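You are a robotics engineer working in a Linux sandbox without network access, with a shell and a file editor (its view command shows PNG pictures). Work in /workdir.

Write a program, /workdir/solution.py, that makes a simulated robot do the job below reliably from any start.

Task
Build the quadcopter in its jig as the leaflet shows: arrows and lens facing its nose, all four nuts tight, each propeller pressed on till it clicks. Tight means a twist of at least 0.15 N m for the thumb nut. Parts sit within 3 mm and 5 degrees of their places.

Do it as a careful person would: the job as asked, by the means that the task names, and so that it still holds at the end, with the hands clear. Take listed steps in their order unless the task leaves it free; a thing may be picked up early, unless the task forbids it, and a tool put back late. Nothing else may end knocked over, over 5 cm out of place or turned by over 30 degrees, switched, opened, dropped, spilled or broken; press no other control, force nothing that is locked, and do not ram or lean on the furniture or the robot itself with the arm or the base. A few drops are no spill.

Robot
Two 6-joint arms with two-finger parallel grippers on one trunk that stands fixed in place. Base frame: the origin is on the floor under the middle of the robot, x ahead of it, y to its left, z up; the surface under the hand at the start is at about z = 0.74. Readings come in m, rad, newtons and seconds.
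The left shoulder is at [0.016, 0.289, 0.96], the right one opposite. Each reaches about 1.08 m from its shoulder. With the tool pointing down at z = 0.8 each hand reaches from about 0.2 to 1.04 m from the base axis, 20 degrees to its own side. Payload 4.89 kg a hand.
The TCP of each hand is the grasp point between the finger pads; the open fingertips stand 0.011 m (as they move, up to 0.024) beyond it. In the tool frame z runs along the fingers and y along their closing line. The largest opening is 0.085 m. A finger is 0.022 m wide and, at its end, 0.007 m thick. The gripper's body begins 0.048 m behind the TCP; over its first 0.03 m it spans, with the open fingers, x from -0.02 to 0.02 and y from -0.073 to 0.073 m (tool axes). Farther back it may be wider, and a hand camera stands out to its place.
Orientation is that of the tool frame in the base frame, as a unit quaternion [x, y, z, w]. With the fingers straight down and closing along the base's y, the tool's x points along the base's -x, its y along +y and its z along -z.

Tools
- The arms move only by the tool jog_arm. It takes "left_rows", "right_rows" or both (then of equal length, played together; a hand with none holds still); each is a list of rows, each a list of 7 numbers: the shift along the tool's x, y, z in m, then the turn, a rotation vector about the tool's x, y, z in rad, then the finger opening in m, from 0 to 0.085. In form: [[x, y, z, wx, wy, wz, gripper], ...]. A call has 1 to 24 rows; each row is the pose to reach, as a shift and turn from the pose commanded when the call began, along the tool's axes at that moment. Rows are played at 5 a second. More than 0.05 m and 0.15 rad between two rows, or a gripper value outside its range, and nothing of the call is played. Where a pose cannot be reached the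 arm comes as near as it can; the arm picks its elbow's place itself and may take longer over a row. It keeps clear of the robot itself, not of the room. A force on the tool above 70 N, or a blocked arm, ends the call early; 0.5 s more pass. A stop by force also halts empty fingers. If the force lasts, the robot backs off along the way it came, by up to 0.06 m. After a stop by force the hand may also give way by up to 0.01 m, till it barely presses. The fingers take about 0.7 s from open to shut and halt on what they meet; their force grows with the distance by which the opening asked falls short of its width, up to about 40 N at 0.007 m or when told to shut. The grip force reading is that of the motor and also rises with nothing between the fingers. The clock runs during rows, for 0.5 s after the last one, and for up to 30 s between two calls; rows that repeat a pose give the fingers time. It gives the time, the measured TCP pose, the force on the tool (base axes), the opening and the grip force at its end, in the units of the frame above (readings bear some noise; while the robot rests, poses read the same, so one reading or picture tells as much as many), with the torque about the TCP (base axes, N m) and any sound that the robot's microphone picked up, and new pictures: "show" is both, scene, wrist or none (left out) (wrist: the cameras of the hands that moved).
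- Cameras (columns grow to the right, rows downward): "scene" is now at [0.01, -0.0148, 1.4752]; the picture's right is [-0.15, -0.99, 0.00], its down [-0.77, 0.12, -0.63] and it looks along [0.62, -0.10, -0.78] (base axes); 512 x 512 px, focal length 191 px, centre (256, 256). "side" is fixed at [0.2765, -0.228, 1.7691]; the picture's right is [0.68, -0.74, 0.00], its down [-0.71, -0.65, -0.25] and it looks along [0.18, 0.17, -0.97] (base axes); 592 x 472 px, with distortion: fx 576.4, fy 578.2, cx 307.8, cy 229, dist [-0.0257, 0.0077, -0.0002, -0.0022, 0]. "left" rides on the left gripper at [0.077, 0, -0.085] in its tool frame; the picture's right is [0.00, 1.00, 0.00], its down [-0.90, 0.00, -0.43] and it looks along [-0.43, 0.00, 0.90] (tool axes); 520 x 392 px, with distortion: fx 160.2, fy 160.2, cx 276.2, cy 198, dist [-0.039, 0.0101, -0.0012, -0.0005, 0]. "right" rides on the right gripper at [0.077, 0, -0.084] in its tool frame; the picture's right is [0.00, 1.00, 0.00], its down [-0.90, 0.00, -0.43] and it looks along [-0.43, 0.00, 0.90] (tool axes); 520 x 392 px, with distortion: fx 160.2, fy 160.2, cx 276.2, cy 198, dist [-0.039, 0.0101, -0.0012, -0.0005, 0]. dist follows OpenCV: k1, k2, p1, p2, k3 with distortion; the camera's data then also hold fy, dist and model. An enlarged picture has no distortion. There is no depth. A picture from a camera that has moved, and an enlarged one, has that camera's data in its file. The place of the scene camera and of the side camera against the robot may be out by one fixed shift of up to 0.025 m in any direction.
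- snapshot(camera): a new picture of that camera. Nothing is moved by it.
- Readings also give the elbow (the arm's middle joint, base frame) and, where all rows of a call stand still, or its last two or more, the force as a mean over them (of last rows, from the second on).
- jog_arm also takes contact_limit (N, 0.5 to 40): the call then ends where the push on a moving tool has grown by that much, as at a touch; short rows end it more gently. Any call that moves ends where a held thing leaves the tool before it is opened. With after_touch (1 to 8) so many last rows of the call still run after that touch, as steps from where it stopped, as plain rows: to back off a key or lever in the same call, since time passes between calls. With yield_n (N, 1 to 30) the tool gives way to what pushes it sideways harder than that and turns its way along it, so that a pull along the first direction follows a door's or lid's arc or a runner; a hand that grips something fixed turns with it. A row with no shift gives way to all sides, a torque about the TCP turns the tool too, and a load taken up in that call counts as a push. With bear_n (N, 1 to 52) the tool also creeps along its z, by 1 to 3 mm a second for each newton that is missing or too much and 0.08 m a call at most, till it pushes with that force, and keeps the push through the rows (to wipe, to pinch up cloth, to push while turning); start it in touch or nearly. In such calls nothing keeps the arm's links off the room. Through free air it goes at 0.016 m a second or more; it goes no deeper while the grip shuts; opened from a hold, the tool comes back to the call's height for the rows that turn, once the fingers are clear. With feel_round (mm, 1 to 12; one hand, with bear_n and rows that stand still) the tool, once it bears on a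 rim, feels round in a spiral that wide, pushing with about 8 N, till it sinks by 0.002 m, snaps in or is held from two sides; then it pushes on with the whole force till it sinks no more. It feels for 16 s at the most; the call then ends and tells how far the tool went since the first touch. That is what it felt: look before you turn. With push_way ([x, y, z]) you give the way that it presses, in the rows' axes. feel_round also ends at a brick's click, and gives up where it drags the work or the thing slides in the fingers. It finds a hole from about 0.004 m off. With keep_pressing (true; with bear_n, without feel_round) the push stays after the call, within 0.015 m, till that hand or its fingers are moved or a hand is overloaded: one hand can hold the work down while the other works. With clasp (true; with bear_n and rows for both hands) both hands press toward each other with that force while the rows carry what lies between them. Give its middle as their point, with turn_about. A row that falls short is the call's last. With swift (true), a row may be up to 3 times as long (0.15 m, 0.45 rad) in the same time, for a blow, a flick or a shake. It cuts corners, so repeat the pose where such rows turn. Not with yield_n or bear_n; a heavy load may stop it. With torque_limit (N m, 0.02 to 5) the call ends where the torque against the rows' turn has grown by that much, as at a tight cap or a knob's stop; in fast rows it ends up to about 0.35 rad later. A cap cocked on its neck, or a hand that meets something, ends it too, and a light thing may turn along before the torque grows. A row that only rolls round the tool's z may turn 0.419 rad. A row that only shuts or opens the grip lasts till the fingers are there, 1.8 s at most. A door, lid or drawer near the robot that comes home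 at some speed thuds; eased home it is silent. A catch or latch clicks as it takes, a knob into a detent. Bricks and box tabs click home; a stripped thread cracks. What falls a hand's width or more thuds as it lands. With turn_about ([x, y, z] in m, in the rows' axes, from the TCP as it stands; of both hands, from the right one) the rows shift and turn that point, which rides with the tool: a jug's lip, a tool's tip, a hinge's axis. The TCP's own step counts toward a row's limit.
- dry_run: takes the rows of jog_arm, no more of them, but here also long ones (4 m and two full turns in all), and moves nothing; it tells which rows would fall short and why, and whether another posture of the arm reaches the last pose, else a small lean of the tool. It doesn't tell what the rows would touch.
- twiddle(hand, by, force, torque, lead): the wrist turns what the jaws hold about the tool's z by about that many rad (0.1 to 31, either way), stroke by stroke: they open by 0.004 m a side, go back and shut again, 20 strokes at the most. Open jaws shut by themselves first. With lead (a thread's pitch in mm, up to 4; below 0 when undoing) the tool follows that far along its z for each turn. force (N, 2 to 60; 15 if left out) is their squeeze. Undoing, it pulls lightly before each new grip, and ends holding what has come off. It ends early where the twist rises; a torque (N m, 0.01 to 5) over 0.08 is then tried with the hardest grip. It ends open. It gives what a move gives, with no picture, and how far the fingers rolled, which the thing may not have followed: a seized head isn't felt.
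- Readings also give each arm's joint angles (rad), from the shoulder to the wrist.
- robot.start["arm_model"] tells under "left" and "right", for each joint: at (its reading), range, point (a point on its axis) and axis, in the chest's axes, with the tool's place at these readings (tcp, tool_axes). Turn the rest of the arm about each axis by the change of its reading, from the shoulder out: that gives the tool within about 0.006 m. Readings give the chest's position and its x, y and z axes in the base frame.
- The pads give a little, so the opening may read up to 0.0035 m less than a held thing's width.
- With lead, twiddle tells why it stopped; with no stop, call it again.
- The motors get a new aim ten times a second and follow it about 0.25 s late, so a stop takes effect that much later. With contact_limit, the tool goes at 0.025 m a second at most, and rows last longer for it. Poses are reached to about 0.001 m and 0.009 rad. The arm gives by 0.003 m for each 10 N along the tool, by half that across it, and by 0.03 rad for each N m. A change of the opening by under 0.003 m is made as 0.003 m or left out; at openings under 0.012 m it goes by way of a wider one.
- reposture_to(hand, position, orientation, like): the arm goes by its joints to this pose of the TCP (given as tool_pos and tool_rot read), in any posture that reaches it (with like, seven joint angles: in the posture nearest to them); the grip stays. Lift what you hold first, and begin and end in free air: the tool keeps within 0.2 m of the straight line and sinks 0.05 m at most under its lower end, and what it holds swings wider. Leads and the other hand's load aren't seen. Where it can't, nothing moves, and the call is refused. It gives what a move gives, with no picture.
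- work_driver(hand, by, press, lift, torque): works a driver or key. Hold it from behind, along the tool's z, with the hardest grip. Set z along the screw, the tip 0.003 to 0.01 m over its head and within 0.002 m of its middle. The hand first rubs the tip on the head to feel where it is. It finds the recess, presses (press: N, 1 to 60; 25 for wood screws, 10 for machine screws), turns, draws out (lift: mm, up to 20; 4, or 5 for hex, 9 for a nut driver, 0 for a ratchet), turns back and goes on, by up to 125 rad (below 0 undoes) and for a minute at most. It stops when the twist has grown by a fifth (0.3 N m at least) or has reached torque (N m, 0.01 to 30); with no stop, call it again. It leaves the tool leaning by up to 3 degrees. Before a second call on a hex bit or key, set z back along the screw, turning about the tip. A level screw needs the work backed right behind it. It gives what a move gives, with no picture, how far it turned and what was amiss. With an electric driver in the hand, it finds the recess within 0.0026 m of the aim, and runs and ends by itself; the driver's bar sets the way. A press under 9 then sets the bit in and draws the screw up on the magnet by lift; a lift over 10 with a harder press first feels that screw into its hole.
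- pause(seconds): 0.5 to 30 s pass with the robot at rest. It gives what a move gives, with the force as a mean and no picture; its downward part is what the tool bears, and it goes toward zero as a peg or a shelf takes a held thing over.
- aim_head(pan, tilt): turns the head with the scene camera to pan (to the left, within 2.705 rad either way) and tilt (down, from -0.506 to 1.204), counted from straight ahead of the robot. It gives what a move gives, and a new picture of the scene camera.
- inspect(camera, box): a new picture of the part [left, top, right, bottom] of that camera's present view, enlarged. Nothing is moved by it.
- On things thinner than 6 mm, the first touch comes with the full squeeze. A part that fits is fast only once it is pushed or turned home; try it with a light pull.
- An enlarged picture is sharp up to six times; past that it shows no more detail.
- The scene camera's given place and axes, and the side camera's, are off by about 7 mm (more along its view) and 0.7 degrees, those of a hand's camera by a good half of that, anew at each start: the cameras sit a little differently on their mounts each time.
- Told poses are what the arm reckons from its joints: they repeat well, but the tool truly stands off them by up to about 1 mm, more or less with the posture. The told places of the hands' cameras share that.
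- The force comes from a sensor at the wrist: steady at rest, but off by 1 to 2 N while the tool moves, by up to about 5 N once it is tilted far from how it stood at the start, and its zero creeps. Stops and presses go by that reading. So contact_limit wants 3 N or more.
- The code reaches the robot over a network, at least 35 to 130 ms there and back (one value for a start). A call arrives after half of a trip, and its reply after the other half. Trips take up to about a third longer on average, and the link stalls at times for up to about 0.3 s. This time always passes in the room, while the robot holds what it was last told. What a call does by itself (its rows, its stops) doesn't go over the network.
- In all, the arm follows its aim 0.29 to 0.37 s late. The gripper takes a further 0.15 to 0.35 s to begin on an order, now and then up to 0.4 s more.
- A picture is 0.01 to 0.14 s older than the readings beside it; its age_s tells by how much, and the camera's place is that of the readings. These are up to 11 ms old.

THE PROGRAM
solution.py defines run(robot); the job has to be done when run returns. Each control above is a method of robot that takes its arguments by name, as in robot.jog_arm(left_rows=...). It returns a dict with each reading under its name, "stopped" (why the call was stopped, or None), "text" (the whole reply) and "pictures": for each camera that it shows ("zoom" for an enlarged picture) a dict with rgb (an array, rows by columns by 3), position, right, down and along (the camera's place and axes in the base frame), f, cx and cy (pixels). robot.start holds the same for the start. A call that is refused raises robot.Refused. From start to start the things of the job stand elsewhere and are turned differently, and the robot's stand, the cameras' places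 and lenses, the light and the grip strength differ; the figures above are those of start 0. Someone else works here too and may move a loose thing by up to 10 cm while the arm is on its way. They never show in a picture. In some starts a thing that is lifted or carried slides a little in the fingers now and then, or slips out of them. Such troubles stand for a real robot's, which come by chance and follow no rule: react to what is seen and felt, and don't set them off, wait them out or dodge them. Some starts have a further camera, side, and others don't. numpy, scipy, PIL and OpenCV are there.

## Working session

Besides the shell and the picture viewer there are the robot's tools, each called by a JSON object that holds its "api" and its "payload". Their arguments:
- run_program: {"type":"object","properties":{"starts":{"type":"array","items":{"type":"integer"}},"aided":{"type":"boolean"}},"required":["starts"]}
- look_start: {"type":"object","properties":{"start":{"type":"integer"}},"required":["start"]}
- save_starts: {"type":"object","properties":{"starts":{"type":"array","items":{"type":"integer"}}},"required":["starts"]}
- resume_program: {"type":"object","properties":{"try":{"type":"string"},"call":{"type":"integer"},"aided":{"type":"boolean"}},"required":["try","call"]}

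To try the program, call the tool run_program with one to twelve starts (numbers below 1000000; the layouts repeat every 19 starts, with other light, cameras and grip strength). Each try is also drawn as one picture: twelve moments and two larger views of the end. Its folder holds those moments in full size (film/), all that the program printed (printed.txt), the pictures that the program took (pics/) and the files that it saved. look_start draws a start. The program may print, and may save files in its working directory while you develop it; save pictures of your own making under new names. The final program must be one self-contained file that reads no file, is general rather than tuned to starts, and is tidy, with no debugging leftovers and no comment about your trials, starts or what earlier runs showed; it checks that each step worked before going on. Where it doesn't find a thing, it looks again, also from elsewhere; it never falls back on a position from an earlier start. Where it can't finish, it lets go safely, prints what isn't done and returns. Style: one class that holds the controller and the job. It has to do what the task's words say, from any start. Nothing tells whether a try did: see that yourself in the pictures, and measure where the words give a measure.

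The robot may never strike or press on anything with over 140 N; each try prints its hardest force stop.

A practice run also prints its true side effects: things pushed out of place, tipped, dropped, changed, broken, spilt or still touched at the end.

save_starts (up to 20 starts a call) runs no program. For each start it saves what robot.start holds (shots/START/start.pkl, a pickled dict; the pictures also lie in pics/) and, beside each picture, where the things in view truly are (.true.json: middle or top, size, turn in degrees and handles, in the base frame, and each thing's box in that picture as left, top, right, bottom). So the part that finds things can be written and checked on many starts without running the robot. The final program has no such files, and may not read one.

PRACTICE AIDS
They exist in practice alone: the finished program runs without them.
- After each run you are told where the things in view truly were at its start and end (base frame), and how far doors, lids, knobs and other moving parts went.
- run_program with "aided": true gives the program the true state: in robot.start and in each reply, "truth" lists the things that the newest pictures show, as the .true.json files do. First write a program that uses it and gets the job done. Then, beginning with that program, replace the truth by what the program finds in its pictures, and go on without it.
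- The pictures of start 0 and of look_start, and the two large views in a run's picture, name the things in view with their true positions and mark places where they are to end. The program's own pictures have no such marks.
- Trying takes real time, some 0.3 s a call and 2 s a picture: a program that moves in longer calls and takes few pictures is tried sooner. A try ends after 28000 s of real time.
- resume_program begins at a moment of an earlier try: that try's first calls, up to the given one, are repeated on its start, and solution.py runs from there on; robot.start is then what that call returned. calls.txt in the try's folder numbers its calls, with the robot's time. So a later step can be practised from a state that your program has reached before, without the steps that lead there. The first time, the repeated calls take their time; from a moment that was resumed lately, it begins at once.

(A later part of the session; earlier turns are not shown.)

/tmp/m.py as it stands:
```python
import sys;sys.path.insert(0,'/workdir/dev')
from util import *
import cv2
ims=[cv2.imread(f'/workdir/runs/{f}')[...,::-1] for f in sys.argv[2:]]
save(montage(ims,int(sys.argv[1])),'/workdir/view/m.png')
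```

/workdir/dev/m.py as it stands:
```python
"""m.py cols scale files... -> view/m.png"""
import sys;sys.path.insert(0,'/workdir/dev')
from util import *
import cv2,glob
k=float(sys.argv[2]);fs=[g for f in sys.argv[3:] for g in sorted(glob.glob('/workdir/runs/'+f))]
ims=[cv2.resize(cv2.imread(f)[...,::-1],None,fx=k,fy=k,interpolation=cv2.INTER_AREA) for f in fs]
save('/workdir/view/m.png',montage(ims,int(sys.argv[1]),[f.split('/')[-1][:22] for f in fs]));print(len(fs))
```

```bash
cd /workdir; cp -r src old/src_016; grep -oh "heard: [a-z, ]*" runs/016_*/log.txt | sort | uniq -c; for d in runs/016_*; do echo "$d pinch $(grep -c PINCH $d/log.txt) feel $(grep -c feel_round $d/log.txt) doubt $(grep -c DOUBT $d/log.txt) survey $(grep -c SURVEY $d/log.txt) $(grep WORK $d/log.txt | tail -1 | cut -c16-)"; done; grep -h twiddle runs/016_start120/log.txt | head -4 | cut -c1-420; for s in 131 125 115 121 122 118 132 114; do echo "--- $s"; grep -B3 -A4 "SETBACK\|BUMP" runs/016_start$s/log.txt | grep -v "^--\|settle\|WORK\|==\|plan" | cut -c1-150 | head -14; done
```

```text
     48 heard: snap tip z 
runs/016_start114 pinch 4 feel 4 doubt 1 survey 0 WORK r [0.6 0.4] [ 0.2 -0.4 -0.2 -0.4]
runs/016_start115 pinch 1 feel 1 doubt 0 survey 0 WORK r [0.4 0.2] [-0.9 -0.3 -0.2  0.6]
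runs/016_start117 pinch 2 feel 0 doubt 0 survey 0 WORK r [0.2 0.3] [-0.2  0.9  0.2 -0.1]
runs/016_start118 pinch 1 feel 0 doubt 0 survey 0 WORK r [0.5 0.1] [ 0.5  1.1 -0.2  0.3]
runs/016_start120 pinch 1 feel 1 doubt 0 survey 0 WORK r [0.6 0.7] [0.2 1.2 0.7 1.4]
runs/016_start121 pinch 2 feel 1 doubt 0 survey 0 WORK r [0.3 0.1] [-1.5  1.1  0.2 -0. ]
runs/016_start122 pinch 4 feel 1 doubt 0 survey 0 WORK r [0.6 0.8] [-0.7 -0.1  1.   0. ]
runs/016_start125 pinch 4 feel 0 doubt 0 survey 0 WORK r [-0.  -0.1] [-0.6 -0.   0.3  0.2]
runs/016_start126 pinch 1 feel 1 doubt 0 survey 0 WORK r [ 0.4 -0.1] [-0.6  0.5 -0.2 -0.2]
runs/016_start128 pinch 7 feel 3 doubt 1 survey 0 WORK r [0.5 0.1] [-0.2  0.8  0.9  0.3]
runs/016_start131 pinch 1 feel 2 doubt 1 survey 1 WORK r [0.2 0.1] [-1.  -0.8 -0.4 -1. ]
runs/016_start132 pinch 2 feel 1 doubt 0 survey 0 WORK r [0.2 0.2] [ 0.4  0.5 -0.3  0.7]
 765.2 c468     # twiddle {'by': 31, 'force': 20, 'torque': 0.24, 'lead': 0.8} fingers rolled: 18.326|strokes: 7 tip z 40.2 F[-0.2  0.3  0.6] w30.4 g0
 826.8 c469     # twiddle {'by': 31, 'force': 20, 'torque': 0.24, 'lead': 0.8} fingers rolled: 15.708|strokes: 6 tip z 39.1 F[-0.4  0.1  0.1] w29.6 g0
 861.0 c470     # twiddle {'by': 31, 'force': 20, 'torque': 0.24, 'lead': 0.8} fingers rolled: 4.014|strokes: 4|stopped: the twist at the wrist rose to the torque asked for tip z 39.3 F[-0.4 -0.1  0.1] w29.6 g0
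 956.9 c494     # twiddle {'by': 31, 'force': 20, 'torque': 0.24, 'lead': 0.8} fingers rolled: 17.977|strokes: 7 tip z 41.2 F[-0.3 -0.2 -0.1] w30.4 g0
--- 131
 623.7 c377    reloc 3 sleeve [184.4 62.7 -21.8] tilt 89.9 yaw -85.4 c0.96 s0.57 l1.68
 638.6 c386  !! SETBACK in grip : the sleeve was not gripped squarely
 638.6 c386  RECOVER; last located sleeve [184.4 62.7 -21.8] tilt 89.9 yaw -85.4 c0.96 s0.57 l1.68
 644.4 c391    identify [194.6  -1.9  -4.7] sleeve [184.9 -2.4 -20.7] tilt 90.0 yaw 79.8 c0.95 s0.47 l1.56
--- 125
1370.2 c606    reloc 2 thumb nut [-5.5 147.3 -3.2] tilt 90.1 yaw 154.2 c0.97 s0.65 l0.56
1376.7 c609  !! SETBACK in relocate : the thumb nut is no longer where it was
1376.7 c609  RECOVER; last located thumb nut [-5.5 147.4 -3.3] tilt 90.1 yaw 120.0 c0.35 s0.45 l0.38
1384.6 c614    identify [-74.3 174.4  -5.1] thumb nut [-67.6 174.2 -4.1] tilt 90.0 yaw 86.1 c0.94 s0.49 l0.51
--- 115
 697.6 c479    chose right sleeve [145.1 -121.5 -14.3] tilt 0.1 yaw -0.2 c0.87 s0.58 l0.47
 704.1 c482    reloc 1 sleeve [144.9 -120.9 -14.1] tilt 0.1 yaw -0.2 c0.96 s0.50 l1.73
 706.7 c486  !! SETBACK in relocate : the sleeve is no longer where it was
 706.7 c486  RECOVER; last located sleeve [144.8 -121.1 -17.1] tilt 0.1 yaw -0.2 c0.06 s0.27 l0.49
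 712.2 c491    identify [  90.4 -128.3   -5.5] sleeve [90.8 -128.1 -13.6] tilt 0.1 yaw -0.2 c0.82 s0.42 l1.51
 712.2 c492    identify [237.1  95.2  -5.5] no: thumb nut [243.1 110.6 -26.7] tilt 0.1 yaw -0.2 c0.65 s0.20 l0.03
--- 121
 576.8 c380    reloc 2 sleeve [59.7 147.0 -13.3] tilt 0.0 yaw -0.1 c0.99 s0.74 l1.87
 591.0 c390  !! SETBACK in grip : the sleeve was not gripped squarely
 591.0 c390  RECOVER; last located sleeve [59.7 147.0 -13.3] tilt 0.0 yaw -0.1 c0.99 s0.74 l1.87
 595.4 c395    identify [-27.2 122.1  -5.7] sleeve [-25.0 123.1 -13.8] tilt 0.0 yaw -0.1 c0.80 s0.49 l1.56
--- 122
 374.9 c256    gripped d [0.1 0.2 0. ] [-0.  -0.   0.1] own c0.92 s0.58 F[-0.5  0.1  0.8] w22.1 g26
 379.5 c258     # jog_arm {} stopped in row 10 (right hand): the held thing left the tool; the commanded pose is now the measured one tip z 88.0 F[0. 
 379.5 c258  !! SETBACK in play : the speed controller slipped out of the fingers
 379.5 c258  RECOVER; last located speed controller [-14.8 -98.8 -13.6] tilt 0.0 yaw -144.7 c0.91 s0.62 l0.13
 383.3 c262    identify [-17.1 -66.1  -5.5] speed controller [-15.8 -67.6 -8.4] tilt 0.0 yaw -87.5 c0.83 s0.33 l0.04
--- 118
 157.6 c108    reloc 2 thumb nut [-103.5 121.6 -14.1] tilt 0.1 yaw 0.2 c0.85 s0.74 l0.19
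 173.2 c117  !! SETBACK in grip : the thumb nut was not gripped squarely
 173.2 c117  RECOVER; last located thumb nut [-103.5 121.6 -14.1] tilt 0.1 yaw 0.2 c0.85 s0.74 l0.19
 179.8 c122    identify [-208.   122.    -5.5] no: top plate [-224.8 122.9 6.2] tilt 180.0 yaw 0.0 c0.23 s0.32 l0.71
 179.8 c123    identify [-58.  149.2  -5.5] thumb nut [-58.5 149.2 -17.4] tilt 0.1 yaw 0.2 c0.94 s0.66 l0.01
 326.9 c225    gripped d [ 0.2 -0.2 -0. ] [-0. -0.  0.] own c0.65 s0.46 F[0.  0.1 0.3] w16.0 g24
 328.5 c226     # jog_arm {'contact_limit': 15} stopped in row 5 (left hand): the held thing left the tool; the commanded pose is now the measured one
 328.5 c226  !! SETBACK in play : the motor arm slipped out of the fingers
 328.5 c226  RECOVER; last located motor arm [-108.5 300.0 -5.1] tilt 0.0 yaw -89.9 c0.90 s0.59 l0.58
 336.3 c231    identify [-209.8  220.3   -5.5] no: top plate [-224.0 206.7 7.2] tilt 180.0 yaw -0.0 c0.29 s0.30 l0.73
--- 132
 281.0 c194    gripped d [0.1 0.1 0. ] [ 0.  -0.  -0.2] own c0.88 s0.45 F[-0.3 -0.2  0.2] w16.0 g27
 282.8 c195     # jog_arm {'contact_limit': 15} stopped in row 5 (left hand): the held thing left the tool; the commanded pose is now the measured one
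 282.8 c195  !! SETBACK in play : the motor arm slipped out of the fingers
 282.8 c195  RECOVER; last located motor arm [-3.0 299.7 -5.0] tilt 0.0 yaw -90.0 c0.92 s0.55 l0.51
 292.9 c201    chose left motor arm [-56.0 299.5 -3.8] tilt 0.1 yaw -90.0 c0.78 s0.44 l0.57
 692.6 c464    gripped d [0.7 0.3 0. ] [ 0.  -0.  -0.2] own c0.99 s0.53 F[-1.1 -0.4  0.2] w12.8 g27
 696.4 c466     # jog_arm {} stopped in row 6 (left hand): the held thing left the tool; the commanded pose is now the measured one tip z 88.4 F[0.5 0
 696.4 c466  !! SETBACK in play : the sleeve slipped out of the fingers
 696.4 c466  RECOVER; last located sleeve [170.7 111.2 -28.4] tilt 0.0 yaw -0.2 c0.97 s0.64 l1.77
 699.1 c470    identify [142.   92.9  -4.9] sleeve [145.1 93.5 -26.9] tilt 0.1 yaw -0.2 c1.01 s0.46 l0.53
 699.1 c471    identify [238.3 -22.9  -4.9] no: top plate [235.3 -16.9 35.1] tilt 75.4 yaw -153.7 c0.52 s0.22 l0.73
--- 114
 331.2 c227    lowered to -0.1 (rest 0.0) F[-1.1  0.8  5. ] w16.0 g27
 334.7 c230    examine OK motor arm [-27.0 26.7 -0.0] tilt 0.1 yaw 135.3 c0.87 s0.49 l0.59 d [-0.  -0.3  0. ]
 354.4 c243    BUMP [0.2 3.6 0. ]
 373.2 c253    PUSH
 545.1 c358    lowered to -0.2 (rest 0.0) F[ 0.7 -0.5  5.7] w24.1 g30
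 549.2 c361    examine OK camera [55.4 0.3 0.0] tilt 0.1 yaw -0.3 c1.04 s0.60 l0.24 d [0.4 0.3 0. ]
 565.7 c371    BUMP [ 0.2 -4.6  0. ]
 586.1 c381    PUSH
 749.5 c490    lowered to 5.0 (rest 6.0) F[-0.3  0.8  3.5] w12.9 g27
 752.7 c493    examine OK sleeve [-27.0 26.8 6.0] tilt 0.1 yaw -0.1 c0.82 s0.59 l1.69 d [-0.  -0.2 -0. ]
 770.3 c504    BUMP [0.1 5.4 0. ]
 790.9 c514    PUSH
 865.8 c555    lowered to 32.8 (rest 31.0) F[ 0.7 -0.6  0.9] w17.9 g31
 869.0 c558    examine DOUBT top plate [0.2 3.3 31.0] tilt 0.1 yaw 89.0 c0.85 s0.37 l1.94 d [0.2 3.3 0. ]
```

View /workdir/runs/016_start132/film.png

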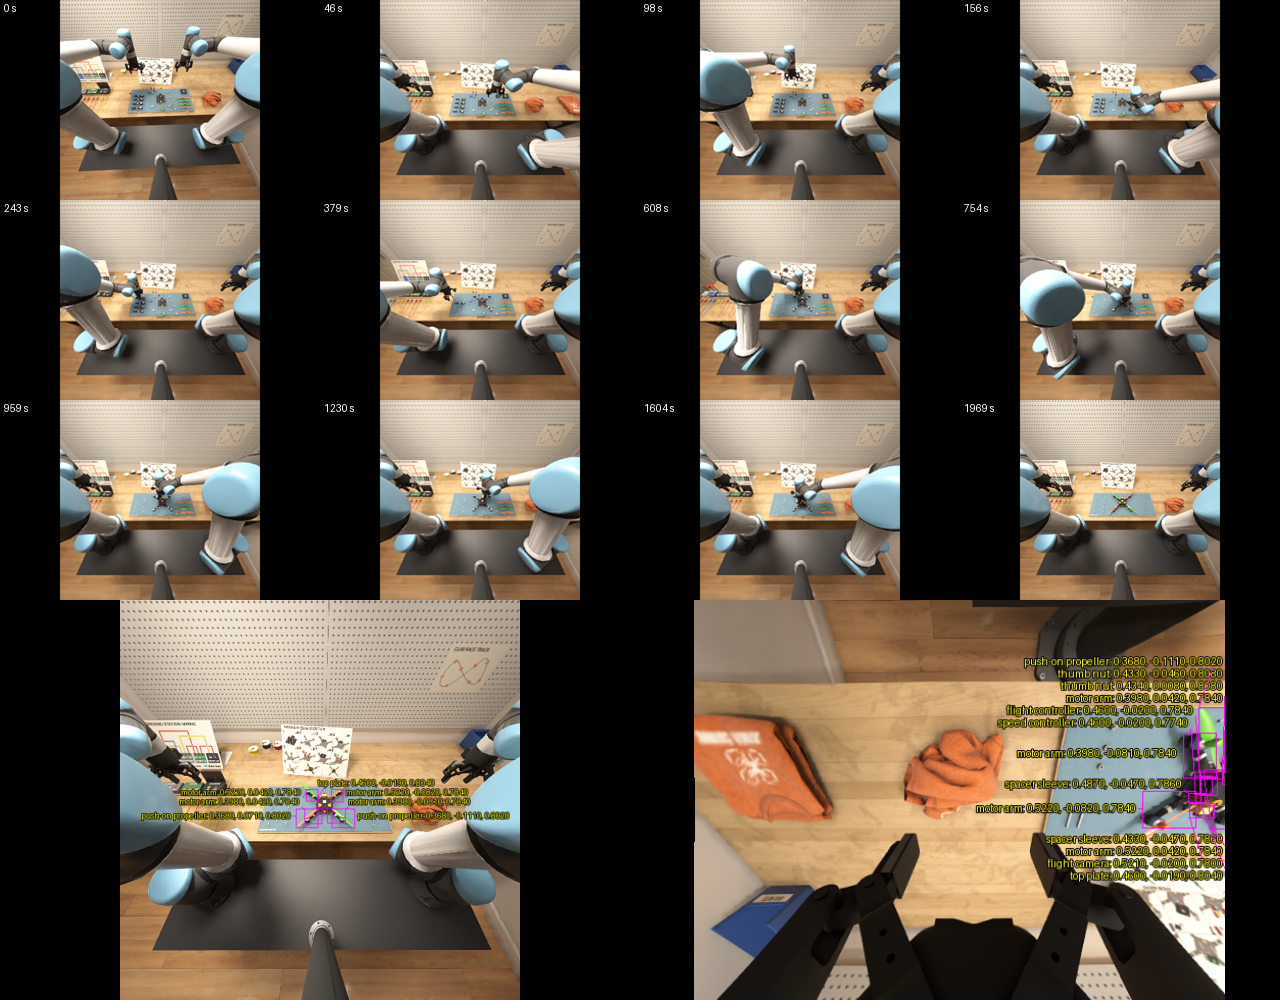

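```bash
cd /workdir && awk '$1>788 && $1<935' runs/016_start114/log.txt | grep -v "settle\|plan\|reloc" | cut -c1-170 | head -30; echo; grep -B9 -A8 "DOUBT" runs/016_start128/log.txt | grep -v "settle\|plan" | cut -c1-170; echo; grep -B7 -A7 "DOUBT" runs/016_start131/log.txt | grep -v "settle\|plan" | cut -c1-170;  grep -B2 -A9 "SURVEY" runs/016_start131/log.txt | cut -c1-150; grep "parts:" runs/016_*/log.txt | cut -c6-140
```

```text
 790.9 c514    PUSH
 792.8 c516    WORK l [-9.   5.3] [ 13.1 -10.9  -6.7   3.5]
 811.6 c524    PUSH
 813.9 c526    WORK l [-8.4  5.7] [  5.8 -10.6 -12.1  -1.1]
 831.7 c533    PUSH
 831.7 c533    chose right top plate [94.7 -279.3 -4.8] tilt 0.1 yaw 89.8 c0.99 s0.65 l1.91
 851.5 c548    gripped d [0.  0.5 0. ] [-0. -0. -0.] own c0.91 s0.71 F[ 0.1 -0.7  0. ] w17.9 g30
 856.2 c551    inhand d [-0.   0.  -0.1] [ 0.1 -0.   0. ] own c0.96 s0.60 
 859.2 c553     # jog_arm {'contact_limit': 7} stopped in row 5 (right hand): touch tip z 49.6 F[-0.1 -0.2  1.5] w17.9 g30
 859.2 c553    lowered to 45.6 (rest 31.0) F[-0.1 -0.2  1.5] w17.9 g30
 864.4 c554     # jog_arm {'bear_n': 9, 'feel_round': 2} the right tool went since the first touch: [-0.0012, 0.0022, -0.0124]|stopped in row 2 (right hand): it sank and 
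 865.8 c555     # jog_arm {'contact_limit': 7} stopped in row 3 (right hand): touch tip z 36.8 F[ 0.7 -0.6  0.9] w17.9 g31
 865.8 c555    lowered to 32.8 (rest 31.0) F[ 0.7 -0.6  0.9] w17.9 g31
 869.0 c558    examine DOUBT top plate [0.2 3.3 31.0] tilt 0.1 yaw 89.0 c0.85 s0.37 l1.94 d [0.2 3.3 0. ]
 886.9 c570    BUMP [ 0.4 -3.6  0. ]
 886.9 c570  == top plate
 888.7 c572    WORK r [ 1.7 -3.2] [-6.3 -4.6 -0.9  0.6]
 905.7 c578     # jog_arm {'contact_limit': 6} stopped in row 11 (right hand): touch tip z -3.7 F[-0.2 -2.1  0.5] w0.0 g35
 908.5 c580    PUSH
 912.7 c582    WORK r [ 0.8 -0.2] [-5.8 -4.3 -1.   0.7]
 930.9 c591    PINCH

 462.8 c312    reloc 2 sleeve [69.3 149.0 -14.5] tilt 0.0 yaw -0.4 c0.97 s0.55 l1.67
 474.4 c320    gripped d [0.5 0.7 0. ] [-0.  -0.  -0.2] own c0.97 s0.54 F[-0.2  0.7  0.1] w12.7 g21
 478.9 c323    inhand d [ 0.1 -0.5  0. ] [-0.  -0.2  0. ] own c0.98 s0.58 
 485.0 c325     # jog_arm {'contact_limit': 7} stopped in row 18 (left hand): touch tip z 19.7 F[0.8 0.8 0.8] w12.7 g21
 485.0 c325    lowered to 5.2 (rest 6.0) F[0.8 0.8 0.8] w12.7 g21
 488.0 c328    examine DOUBT sleeve [27.4 26.9 6.0] tilt 0.0 yaw 30.3 c0.41 s0.49 l1.67 d [ 0.4 -0.1 -0. ]
 488.0 c328  == front left sleeve
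 490.1 c330    WORK l [ 0.2 -0.2] [-0.2  0.5  1.5  1.2]
 490.1 c330    chose left sleeve [27.4 26.9 6.0] tilt 0.0 yaw 30.3 c0.41 s0.49 l1.67
 495.5 c333    reloc 1 sleeve [28.1 26.5 6.9] tilt 0.0 yaw -0.4 c0.83 s0.37 l0.47
 499.0 c337    reloc 2 sleeve [28.2 26.8 4.3] tilt 0.0 yaw -0.4 c0.60 s0.50 l0.47
 499.0 c337    examine OK sleeve [28.2 26.8 4.3] tilt 0.0 yaw -0.4 c0.60 s0.50 l0.47 d [ 1.2 -0.2 -1.7]
 499.0 c337  == front right sleeve

 984.8 c620    inhand d [-0.4 -0.4  0.2] [0.1 0.  0.3] own c0.88 s0.82 
 988.7 c622     # jog_arm {'contact_limit': 7} stopped in row 8 (right hand): touch tip z 42.9 F[ 0.5 -0.5 -1.7] w19.9 g22
 988.7 c622    lowered to 39.3 (rest 38.2) F[ 0.5 -0.5 -1.7] w19.9 g22
1053.7 c623     # twiddle {'by': 31, 'force': 20, 'torque': 0.24, 'lead': 0.8} fingers rolled: 18.151|strokes: 7 tip z 47.8 F[0.8 0.1 1.2] w30.7 g0
1114.0 c624     # twiddle {'by': 31, 'force': 20, 'torque': 0.24, 'lead': 0.8} fingers rolled: 12.566|strokes: 5 tip z 46.5 F[1.2 0.1 1.2] w30.4 g0
1150.0 c625     # twiddle {'by': 31, 'force': 20, 'torque': 0.24, 'lead': 0.8} fingers rolled: 3.142|strokes: 2|stopped: the grip shut on nothing tip z 48.8 F[1.2 0.5 1.4
1151.7 c627    examine DOUBT thumb nut [26.7 27.4 34.0] tilt 0.1 yaw 0.7 c0.78 s0.78 l0.21 d [-0.3  0.4  0. ]
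1151.7 c627  == front left nut
1155.1 c629    WORK r [-0.1  0.3] [ 0.2 -0.4 -0.1  0.1]
1155.1 c629    chose left thumb nut [26.7 27.4 34.0] tilt 0.1 yaw 0.7 c0.78 s0.78 l0.21
1166.0 c633    reloc 1 thumb nut [27.2 27.1 34.7] tilt 0.0 yaw 0.0 c0.91 s0.82 l0.30
1168.6 c637    reloc 2 thumb nut [27.1 27.2 33.4] tilt 0.0 yaw 0.0 c0.88 s0.73 l0.18
 850.6 c519  == rear left sleeve
 853.2 c521    WORK l [ 0.2 -0.2] [ 0.3 -0.2  0.1  0.3]
 853.2 c521  SURVEY
 858.6 c524    identify [-218.    95.8   -4.7] no: top plate [-227.8 89.9 7.6] tilt 180.0 yaw 45.7 c0.29 s0.31 l0.30
 858.6 c525    identify [-299.6  223.3   -4.7] no: top plate [-313.5 221.4 42.5] tilt 93.1 yaw 86.2 c0.39 s0.22 l0.38
 861.7 c528    identify [151.2 335.4  -4.7] sleeve [154.3 341.4 -26.5] tilt 0.0 yaw 0.0 c1.00 s0.54 l0.27
 864.2 c531    identify [151.  332.3  -4.7] sleeve [148.6 332.1 -13.0] tilt 0.0 yaw 0.0 c0.93 s0.59 l0.49
 866.7 c534    identify [-300.6  423.3   -4.7] no: top plate [-324.3 426.4 -1.8] tilt 151.3 yaw -98.3 c0.19 s0.40 l0.34
 872.3 c538    identify [-251.8 -143.6   -5.5] no: top plate [-233.4 -147.4 11.0] tilt 0.1 yaw 19.7 c0.09 s0.10 l0.25
 875.0 c541    identify [ 320.8 -277.5   -5.5] no: thumb nut [333.9 -282.3 -18.4] tilt 90.1 yaw -37.7 c-0.49 s0.16 l0.01
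 879.6 c545  parts: arm:0 con:0 con:0 cam:0 sle:1 pla:1 nut:4 pro:2 pro:2
 879.6 c545    chose left sleeve [145.5 333.1 -14.1] tilt 0.1 yaw 0.4 c0.93 s0.59 l0.49
016_start114/log.txt:  98.5 c72   parts: arm:4 con:1 con:1 cam:1 sle:4 pla:1 nut:4 pro:2 pro:2
016_start115/log.txt:  97.4 c76   parts: arm:4 con:1 con:1 cam:1 sle:3 pla:1 nut:4 pro:2 pro:2
016_start117/log.txt: 100.1 c72   parts: arm:4 con:1 con:1 cam:1 sle:4 pla:1 nut:4 pro:2 pro:2
016_start118/log.txt: 101.3 c73   parts: arm:4 con:1 con:1 cam:1 sle:4 pla:1 nut:4 pro:2 pro:2
016_start120/log.txt:  96.8 c72   parts: arm:4 con:1 con:1 cam:1 sle:4 pla:1 nut:4 pro:2 pro:2
016_start121/log.txt:  94.5 c73   parts: arm:4 con:1 con:1 cam:1 sle:4 pla:1 nut:4 pro:2 pro:2
016_start122/log.txt: 103.1 c75   parts: arm:4 con:1 con:1 cam:1 sle:4 pla:1 nut:4 pro:2 pro:2
016_start125/log.txt:  99.2 c74   parts: arm:4 con:1 con:1 cam:1 sle:4 pla:1 nut:4 pro:2 pro:2
016_start126/log.txt: 103.7 c75   parts: arm:4 con:1 con:1 cam:1 sle:4 pla:1 nut:4 pro:2 pro:2
016_start128/log.txt:  96.2 c74   parts: arm:4 con:1 con:1 cam:1 sle:4 pla:1 nut:4 pro:2 pro:2
016_start131/log.txt: 102.2 c71   parts: arm:4 con:1 con:1 cam:1 sle:4 pla:1 nut:4 pro:2 pro:2
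016_start131/log.txt: 879.6 c545  parts: arm:0 con:0 con:0 cam:0 sle:1 pla:1 nut:4 pro:2 pro:2
016_start132/log.txt: 102.6 c78   parts: arm:4 con:1 con:1 cam:1 sle:4 pla:1 nut:4 pro:2 pro:2
```

```bash
cd /workdir && grep "twiddle" runs/016_start131/log.txt | cut -c1-22,85-260 | head -20; echo; grep -h "twiddle" runs/01[456]_*/log.txt | grep -o "stopped: [a-z ]*" | sed 's/ tip z//' | sort | uniq -c; awk '$1>1165 && $1<1260' runs/016_start131/log.txt | grep -v "settle\|plan" | cut -c1-200 | head; grep "WORK\|PUSH\|BUMP" runs/016_start114/log.txt | awk '$1>740 && $1<1000' | cut -c1-90; python dev/m.py 3 0.9 '016_start114/s050[4-9]_work*' '016_start114/s0516_work*' '016_start114/s0526_work*' '016_start131/s0627*' '016_start131/s0617*' '016_start128/s0328*'
```

```text
1053.7 c623     # twidrs rolled: 18.151|strokes: 7 tip z 47.8 F[0.8 0.1 1.2] w30.7 g0
1114.0 c624     # twidrs rolled: 12.566|strokes: 5 tip z 46.5 F[1.2 0.1 1.2] w30.4 g0
1150.0 c625     # twidrs rolled: 3.142|strokes: 2|stopped: the grip shut on nothing tip z 48.8 F[1.2 0.5 1.4] w0.0 g24
1218.6 c648     # twidrs rolled: 6.475|strokes: 5|stopped: the twist at the wrist rose to the torque asked for tip z 36.6 F[-0.1 -0.6 -0.4] w30.4 g0
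1315.9 c672     # twidrs rolled: 18.5|strokes: 7 tip z 44.9 F[ 0.1 -0.6  0. ] w30.4 g0
1377.8 c673     # twidrs rolled: 15.708|strokes: 6 tip z 43.3 F[-0.4 -0.8 -0.2] w29.5 g0
1423.0 c674     # twidrs rolled: 6.737|strokes: 5|stopped: the twist at the wrist rose to the torque asked for tip z 43.0 F[-0.1 -0.8 -0.2] w29.5 g0
1521.0 c699     # twidrs rolled: 18.85|strokes: 7 tip z 42.7 F[-0.3 -0.5 -0.6] w30.7 g0
1583.1 c700     # twidrs rolled: 15.708|strokes: 6 tip z 41.1 F[-0.5 -1.3 -0.3] w30.7 g0
1617.8 c701     # twidrs rolled: 3.491|strokes: 4|stopped: the twist at the wrist rose to the torque asked for tip z 41.6 F[-0.7 -0.8 -0.1] w30.7 g0
1759.0 c750     # twidrs rolled: 17.628|strokes: 7 tip z 40.7 F[ 2.2 -0.4  0.4] w30.7 g0
1821.6 c751     # twidrs rolled: 15.708|strokes: 6 tip z 38.0 F[ 1.8 -0.5  0.1] w30.7 g0
1859.4 c752     # twidrs rolled: 4.695|strokes: 4|stopped: the twist at the wrist rose to the torque asked for tip z 37.9 F[ 1.5 -0.6 -0.2] w30.4 g0

      1 stopped: the grip shut on nothing 
    128 stopped: the twist at the wrist rose to the torque asked for 
1166.0 c633    reloc 1 thumb nut [27.2 27.1 34.7] tilt 0.0 yaw 0.0 c0.91 s0.82 l0.30
1168.6 c637    reloc 2 thumb nut [27.1 27.2 33.4] tilt 0.0 yaw 0.0 c0.88 s0.73 l0.18
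1181.6 c647    gripped d [-0.3 -0.2 -0. ] [ 0.   0.  -0.1] own c0.85 s0.82 F[-0.1  0.1 -0.2] w19.9 g23
1218.6 c648     # twiddle {'by': 31, 'force': 20, 'torque': 0.24, 'lead': 0.8} fingers rolled: 6.475|strokes: 5|stopped: the twist at the wrist rose to the torque asked for tip z 36.6 F[-0.1 -0.6 -0.4
1220.3 c650    examine OK thumb nut [27.1 26.9 34.0] tilt 0.0 yaw 1.3 c0.91 s0.74 l0.18 d [ 0.1 -0.1  0. ]
1220.3 c650  == front right nut
1223.3 c652    WORK l [ 0.2 -0. ] [-0.4 -0.3  0.1 -0.9]
1223.3 c652    chose left thumb nut [-39.2 130.5 -13.5] tilt 0.1 yaw 0.0 c1.02 s0.78 l0.22
1229.9 c655    reloc 1 thumb nut [-39.2 130.3 -13.8] tilt 0.0 yaw 0.0 c1.03 s0.87 l0.34
1232.9 c659    reloc 2 thumb nut [-39.1 130.3 -13.2] tilt 0.0 yaw 0.0 c1.02 s0.78 l0.23
 770.3 c504    BUMP [0.1 5.4 0. ]
 772.0 c506    WORK l [9.  5.4] [-2.8  5.4 10.9 -4.7]
 790.9 c514    PUSH
 792.8 c516    WORK l [-9.   5.3] [ 13.1 -10.9  -6.7   3.5]
 811.6 c524    PUSH
 813.9 c526    WORK l [-8.4  5.7] [  5.8 -10.6 -12.1  -1.1]
 831.7 c533    PUSH
 886.9 c570    BUMP [ 0.4 -3.6  0. ]
 888.7 c572    WORK r [ 1.7 -3.2] [-6.3 -4.6 -0.9  0.6]
 908.5 c580    PUSH
 912.7 c582    WORK r [ 0.8 -0.2] [-5.8 -4.3 -1.   0.7]
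 949.0 c601    WORK r [1. 0.] [-0.6  0.4 -1.   0.2]
 999.3 c629    WORK r [-0.4 -0.2] [ 1.2 -1.3 -0.6 -0.1]
6
```

View /workdir/view/m.png

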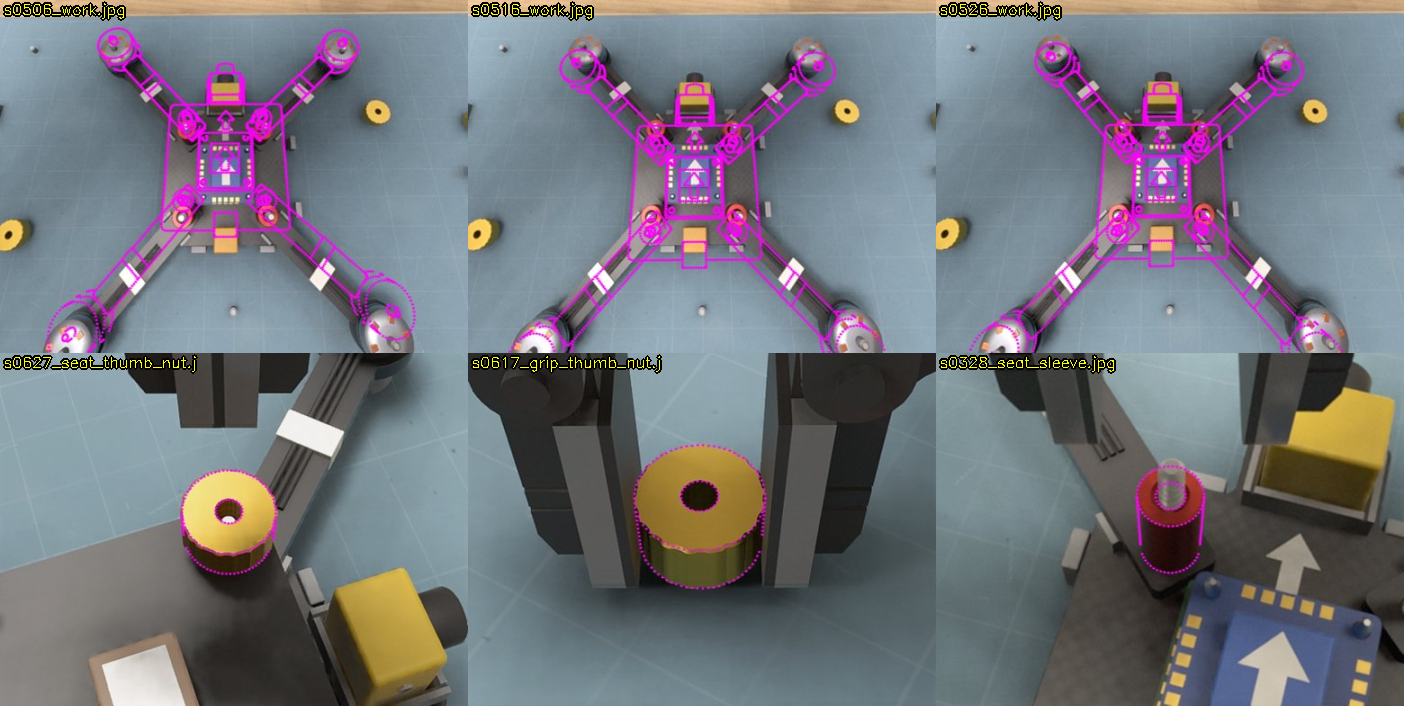

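```bash
cd /workdir && ls && wc -l src/*.py
```

```text
build.sh
dev
old
pics
runs
shots
solution.py
src
start0
view
   327 src/a_geom.py
   275 src/b_vision.py
   299 src/c_kit.py
   351 src/d_bench.py
   827 src/e_job.py
  2079 total
```

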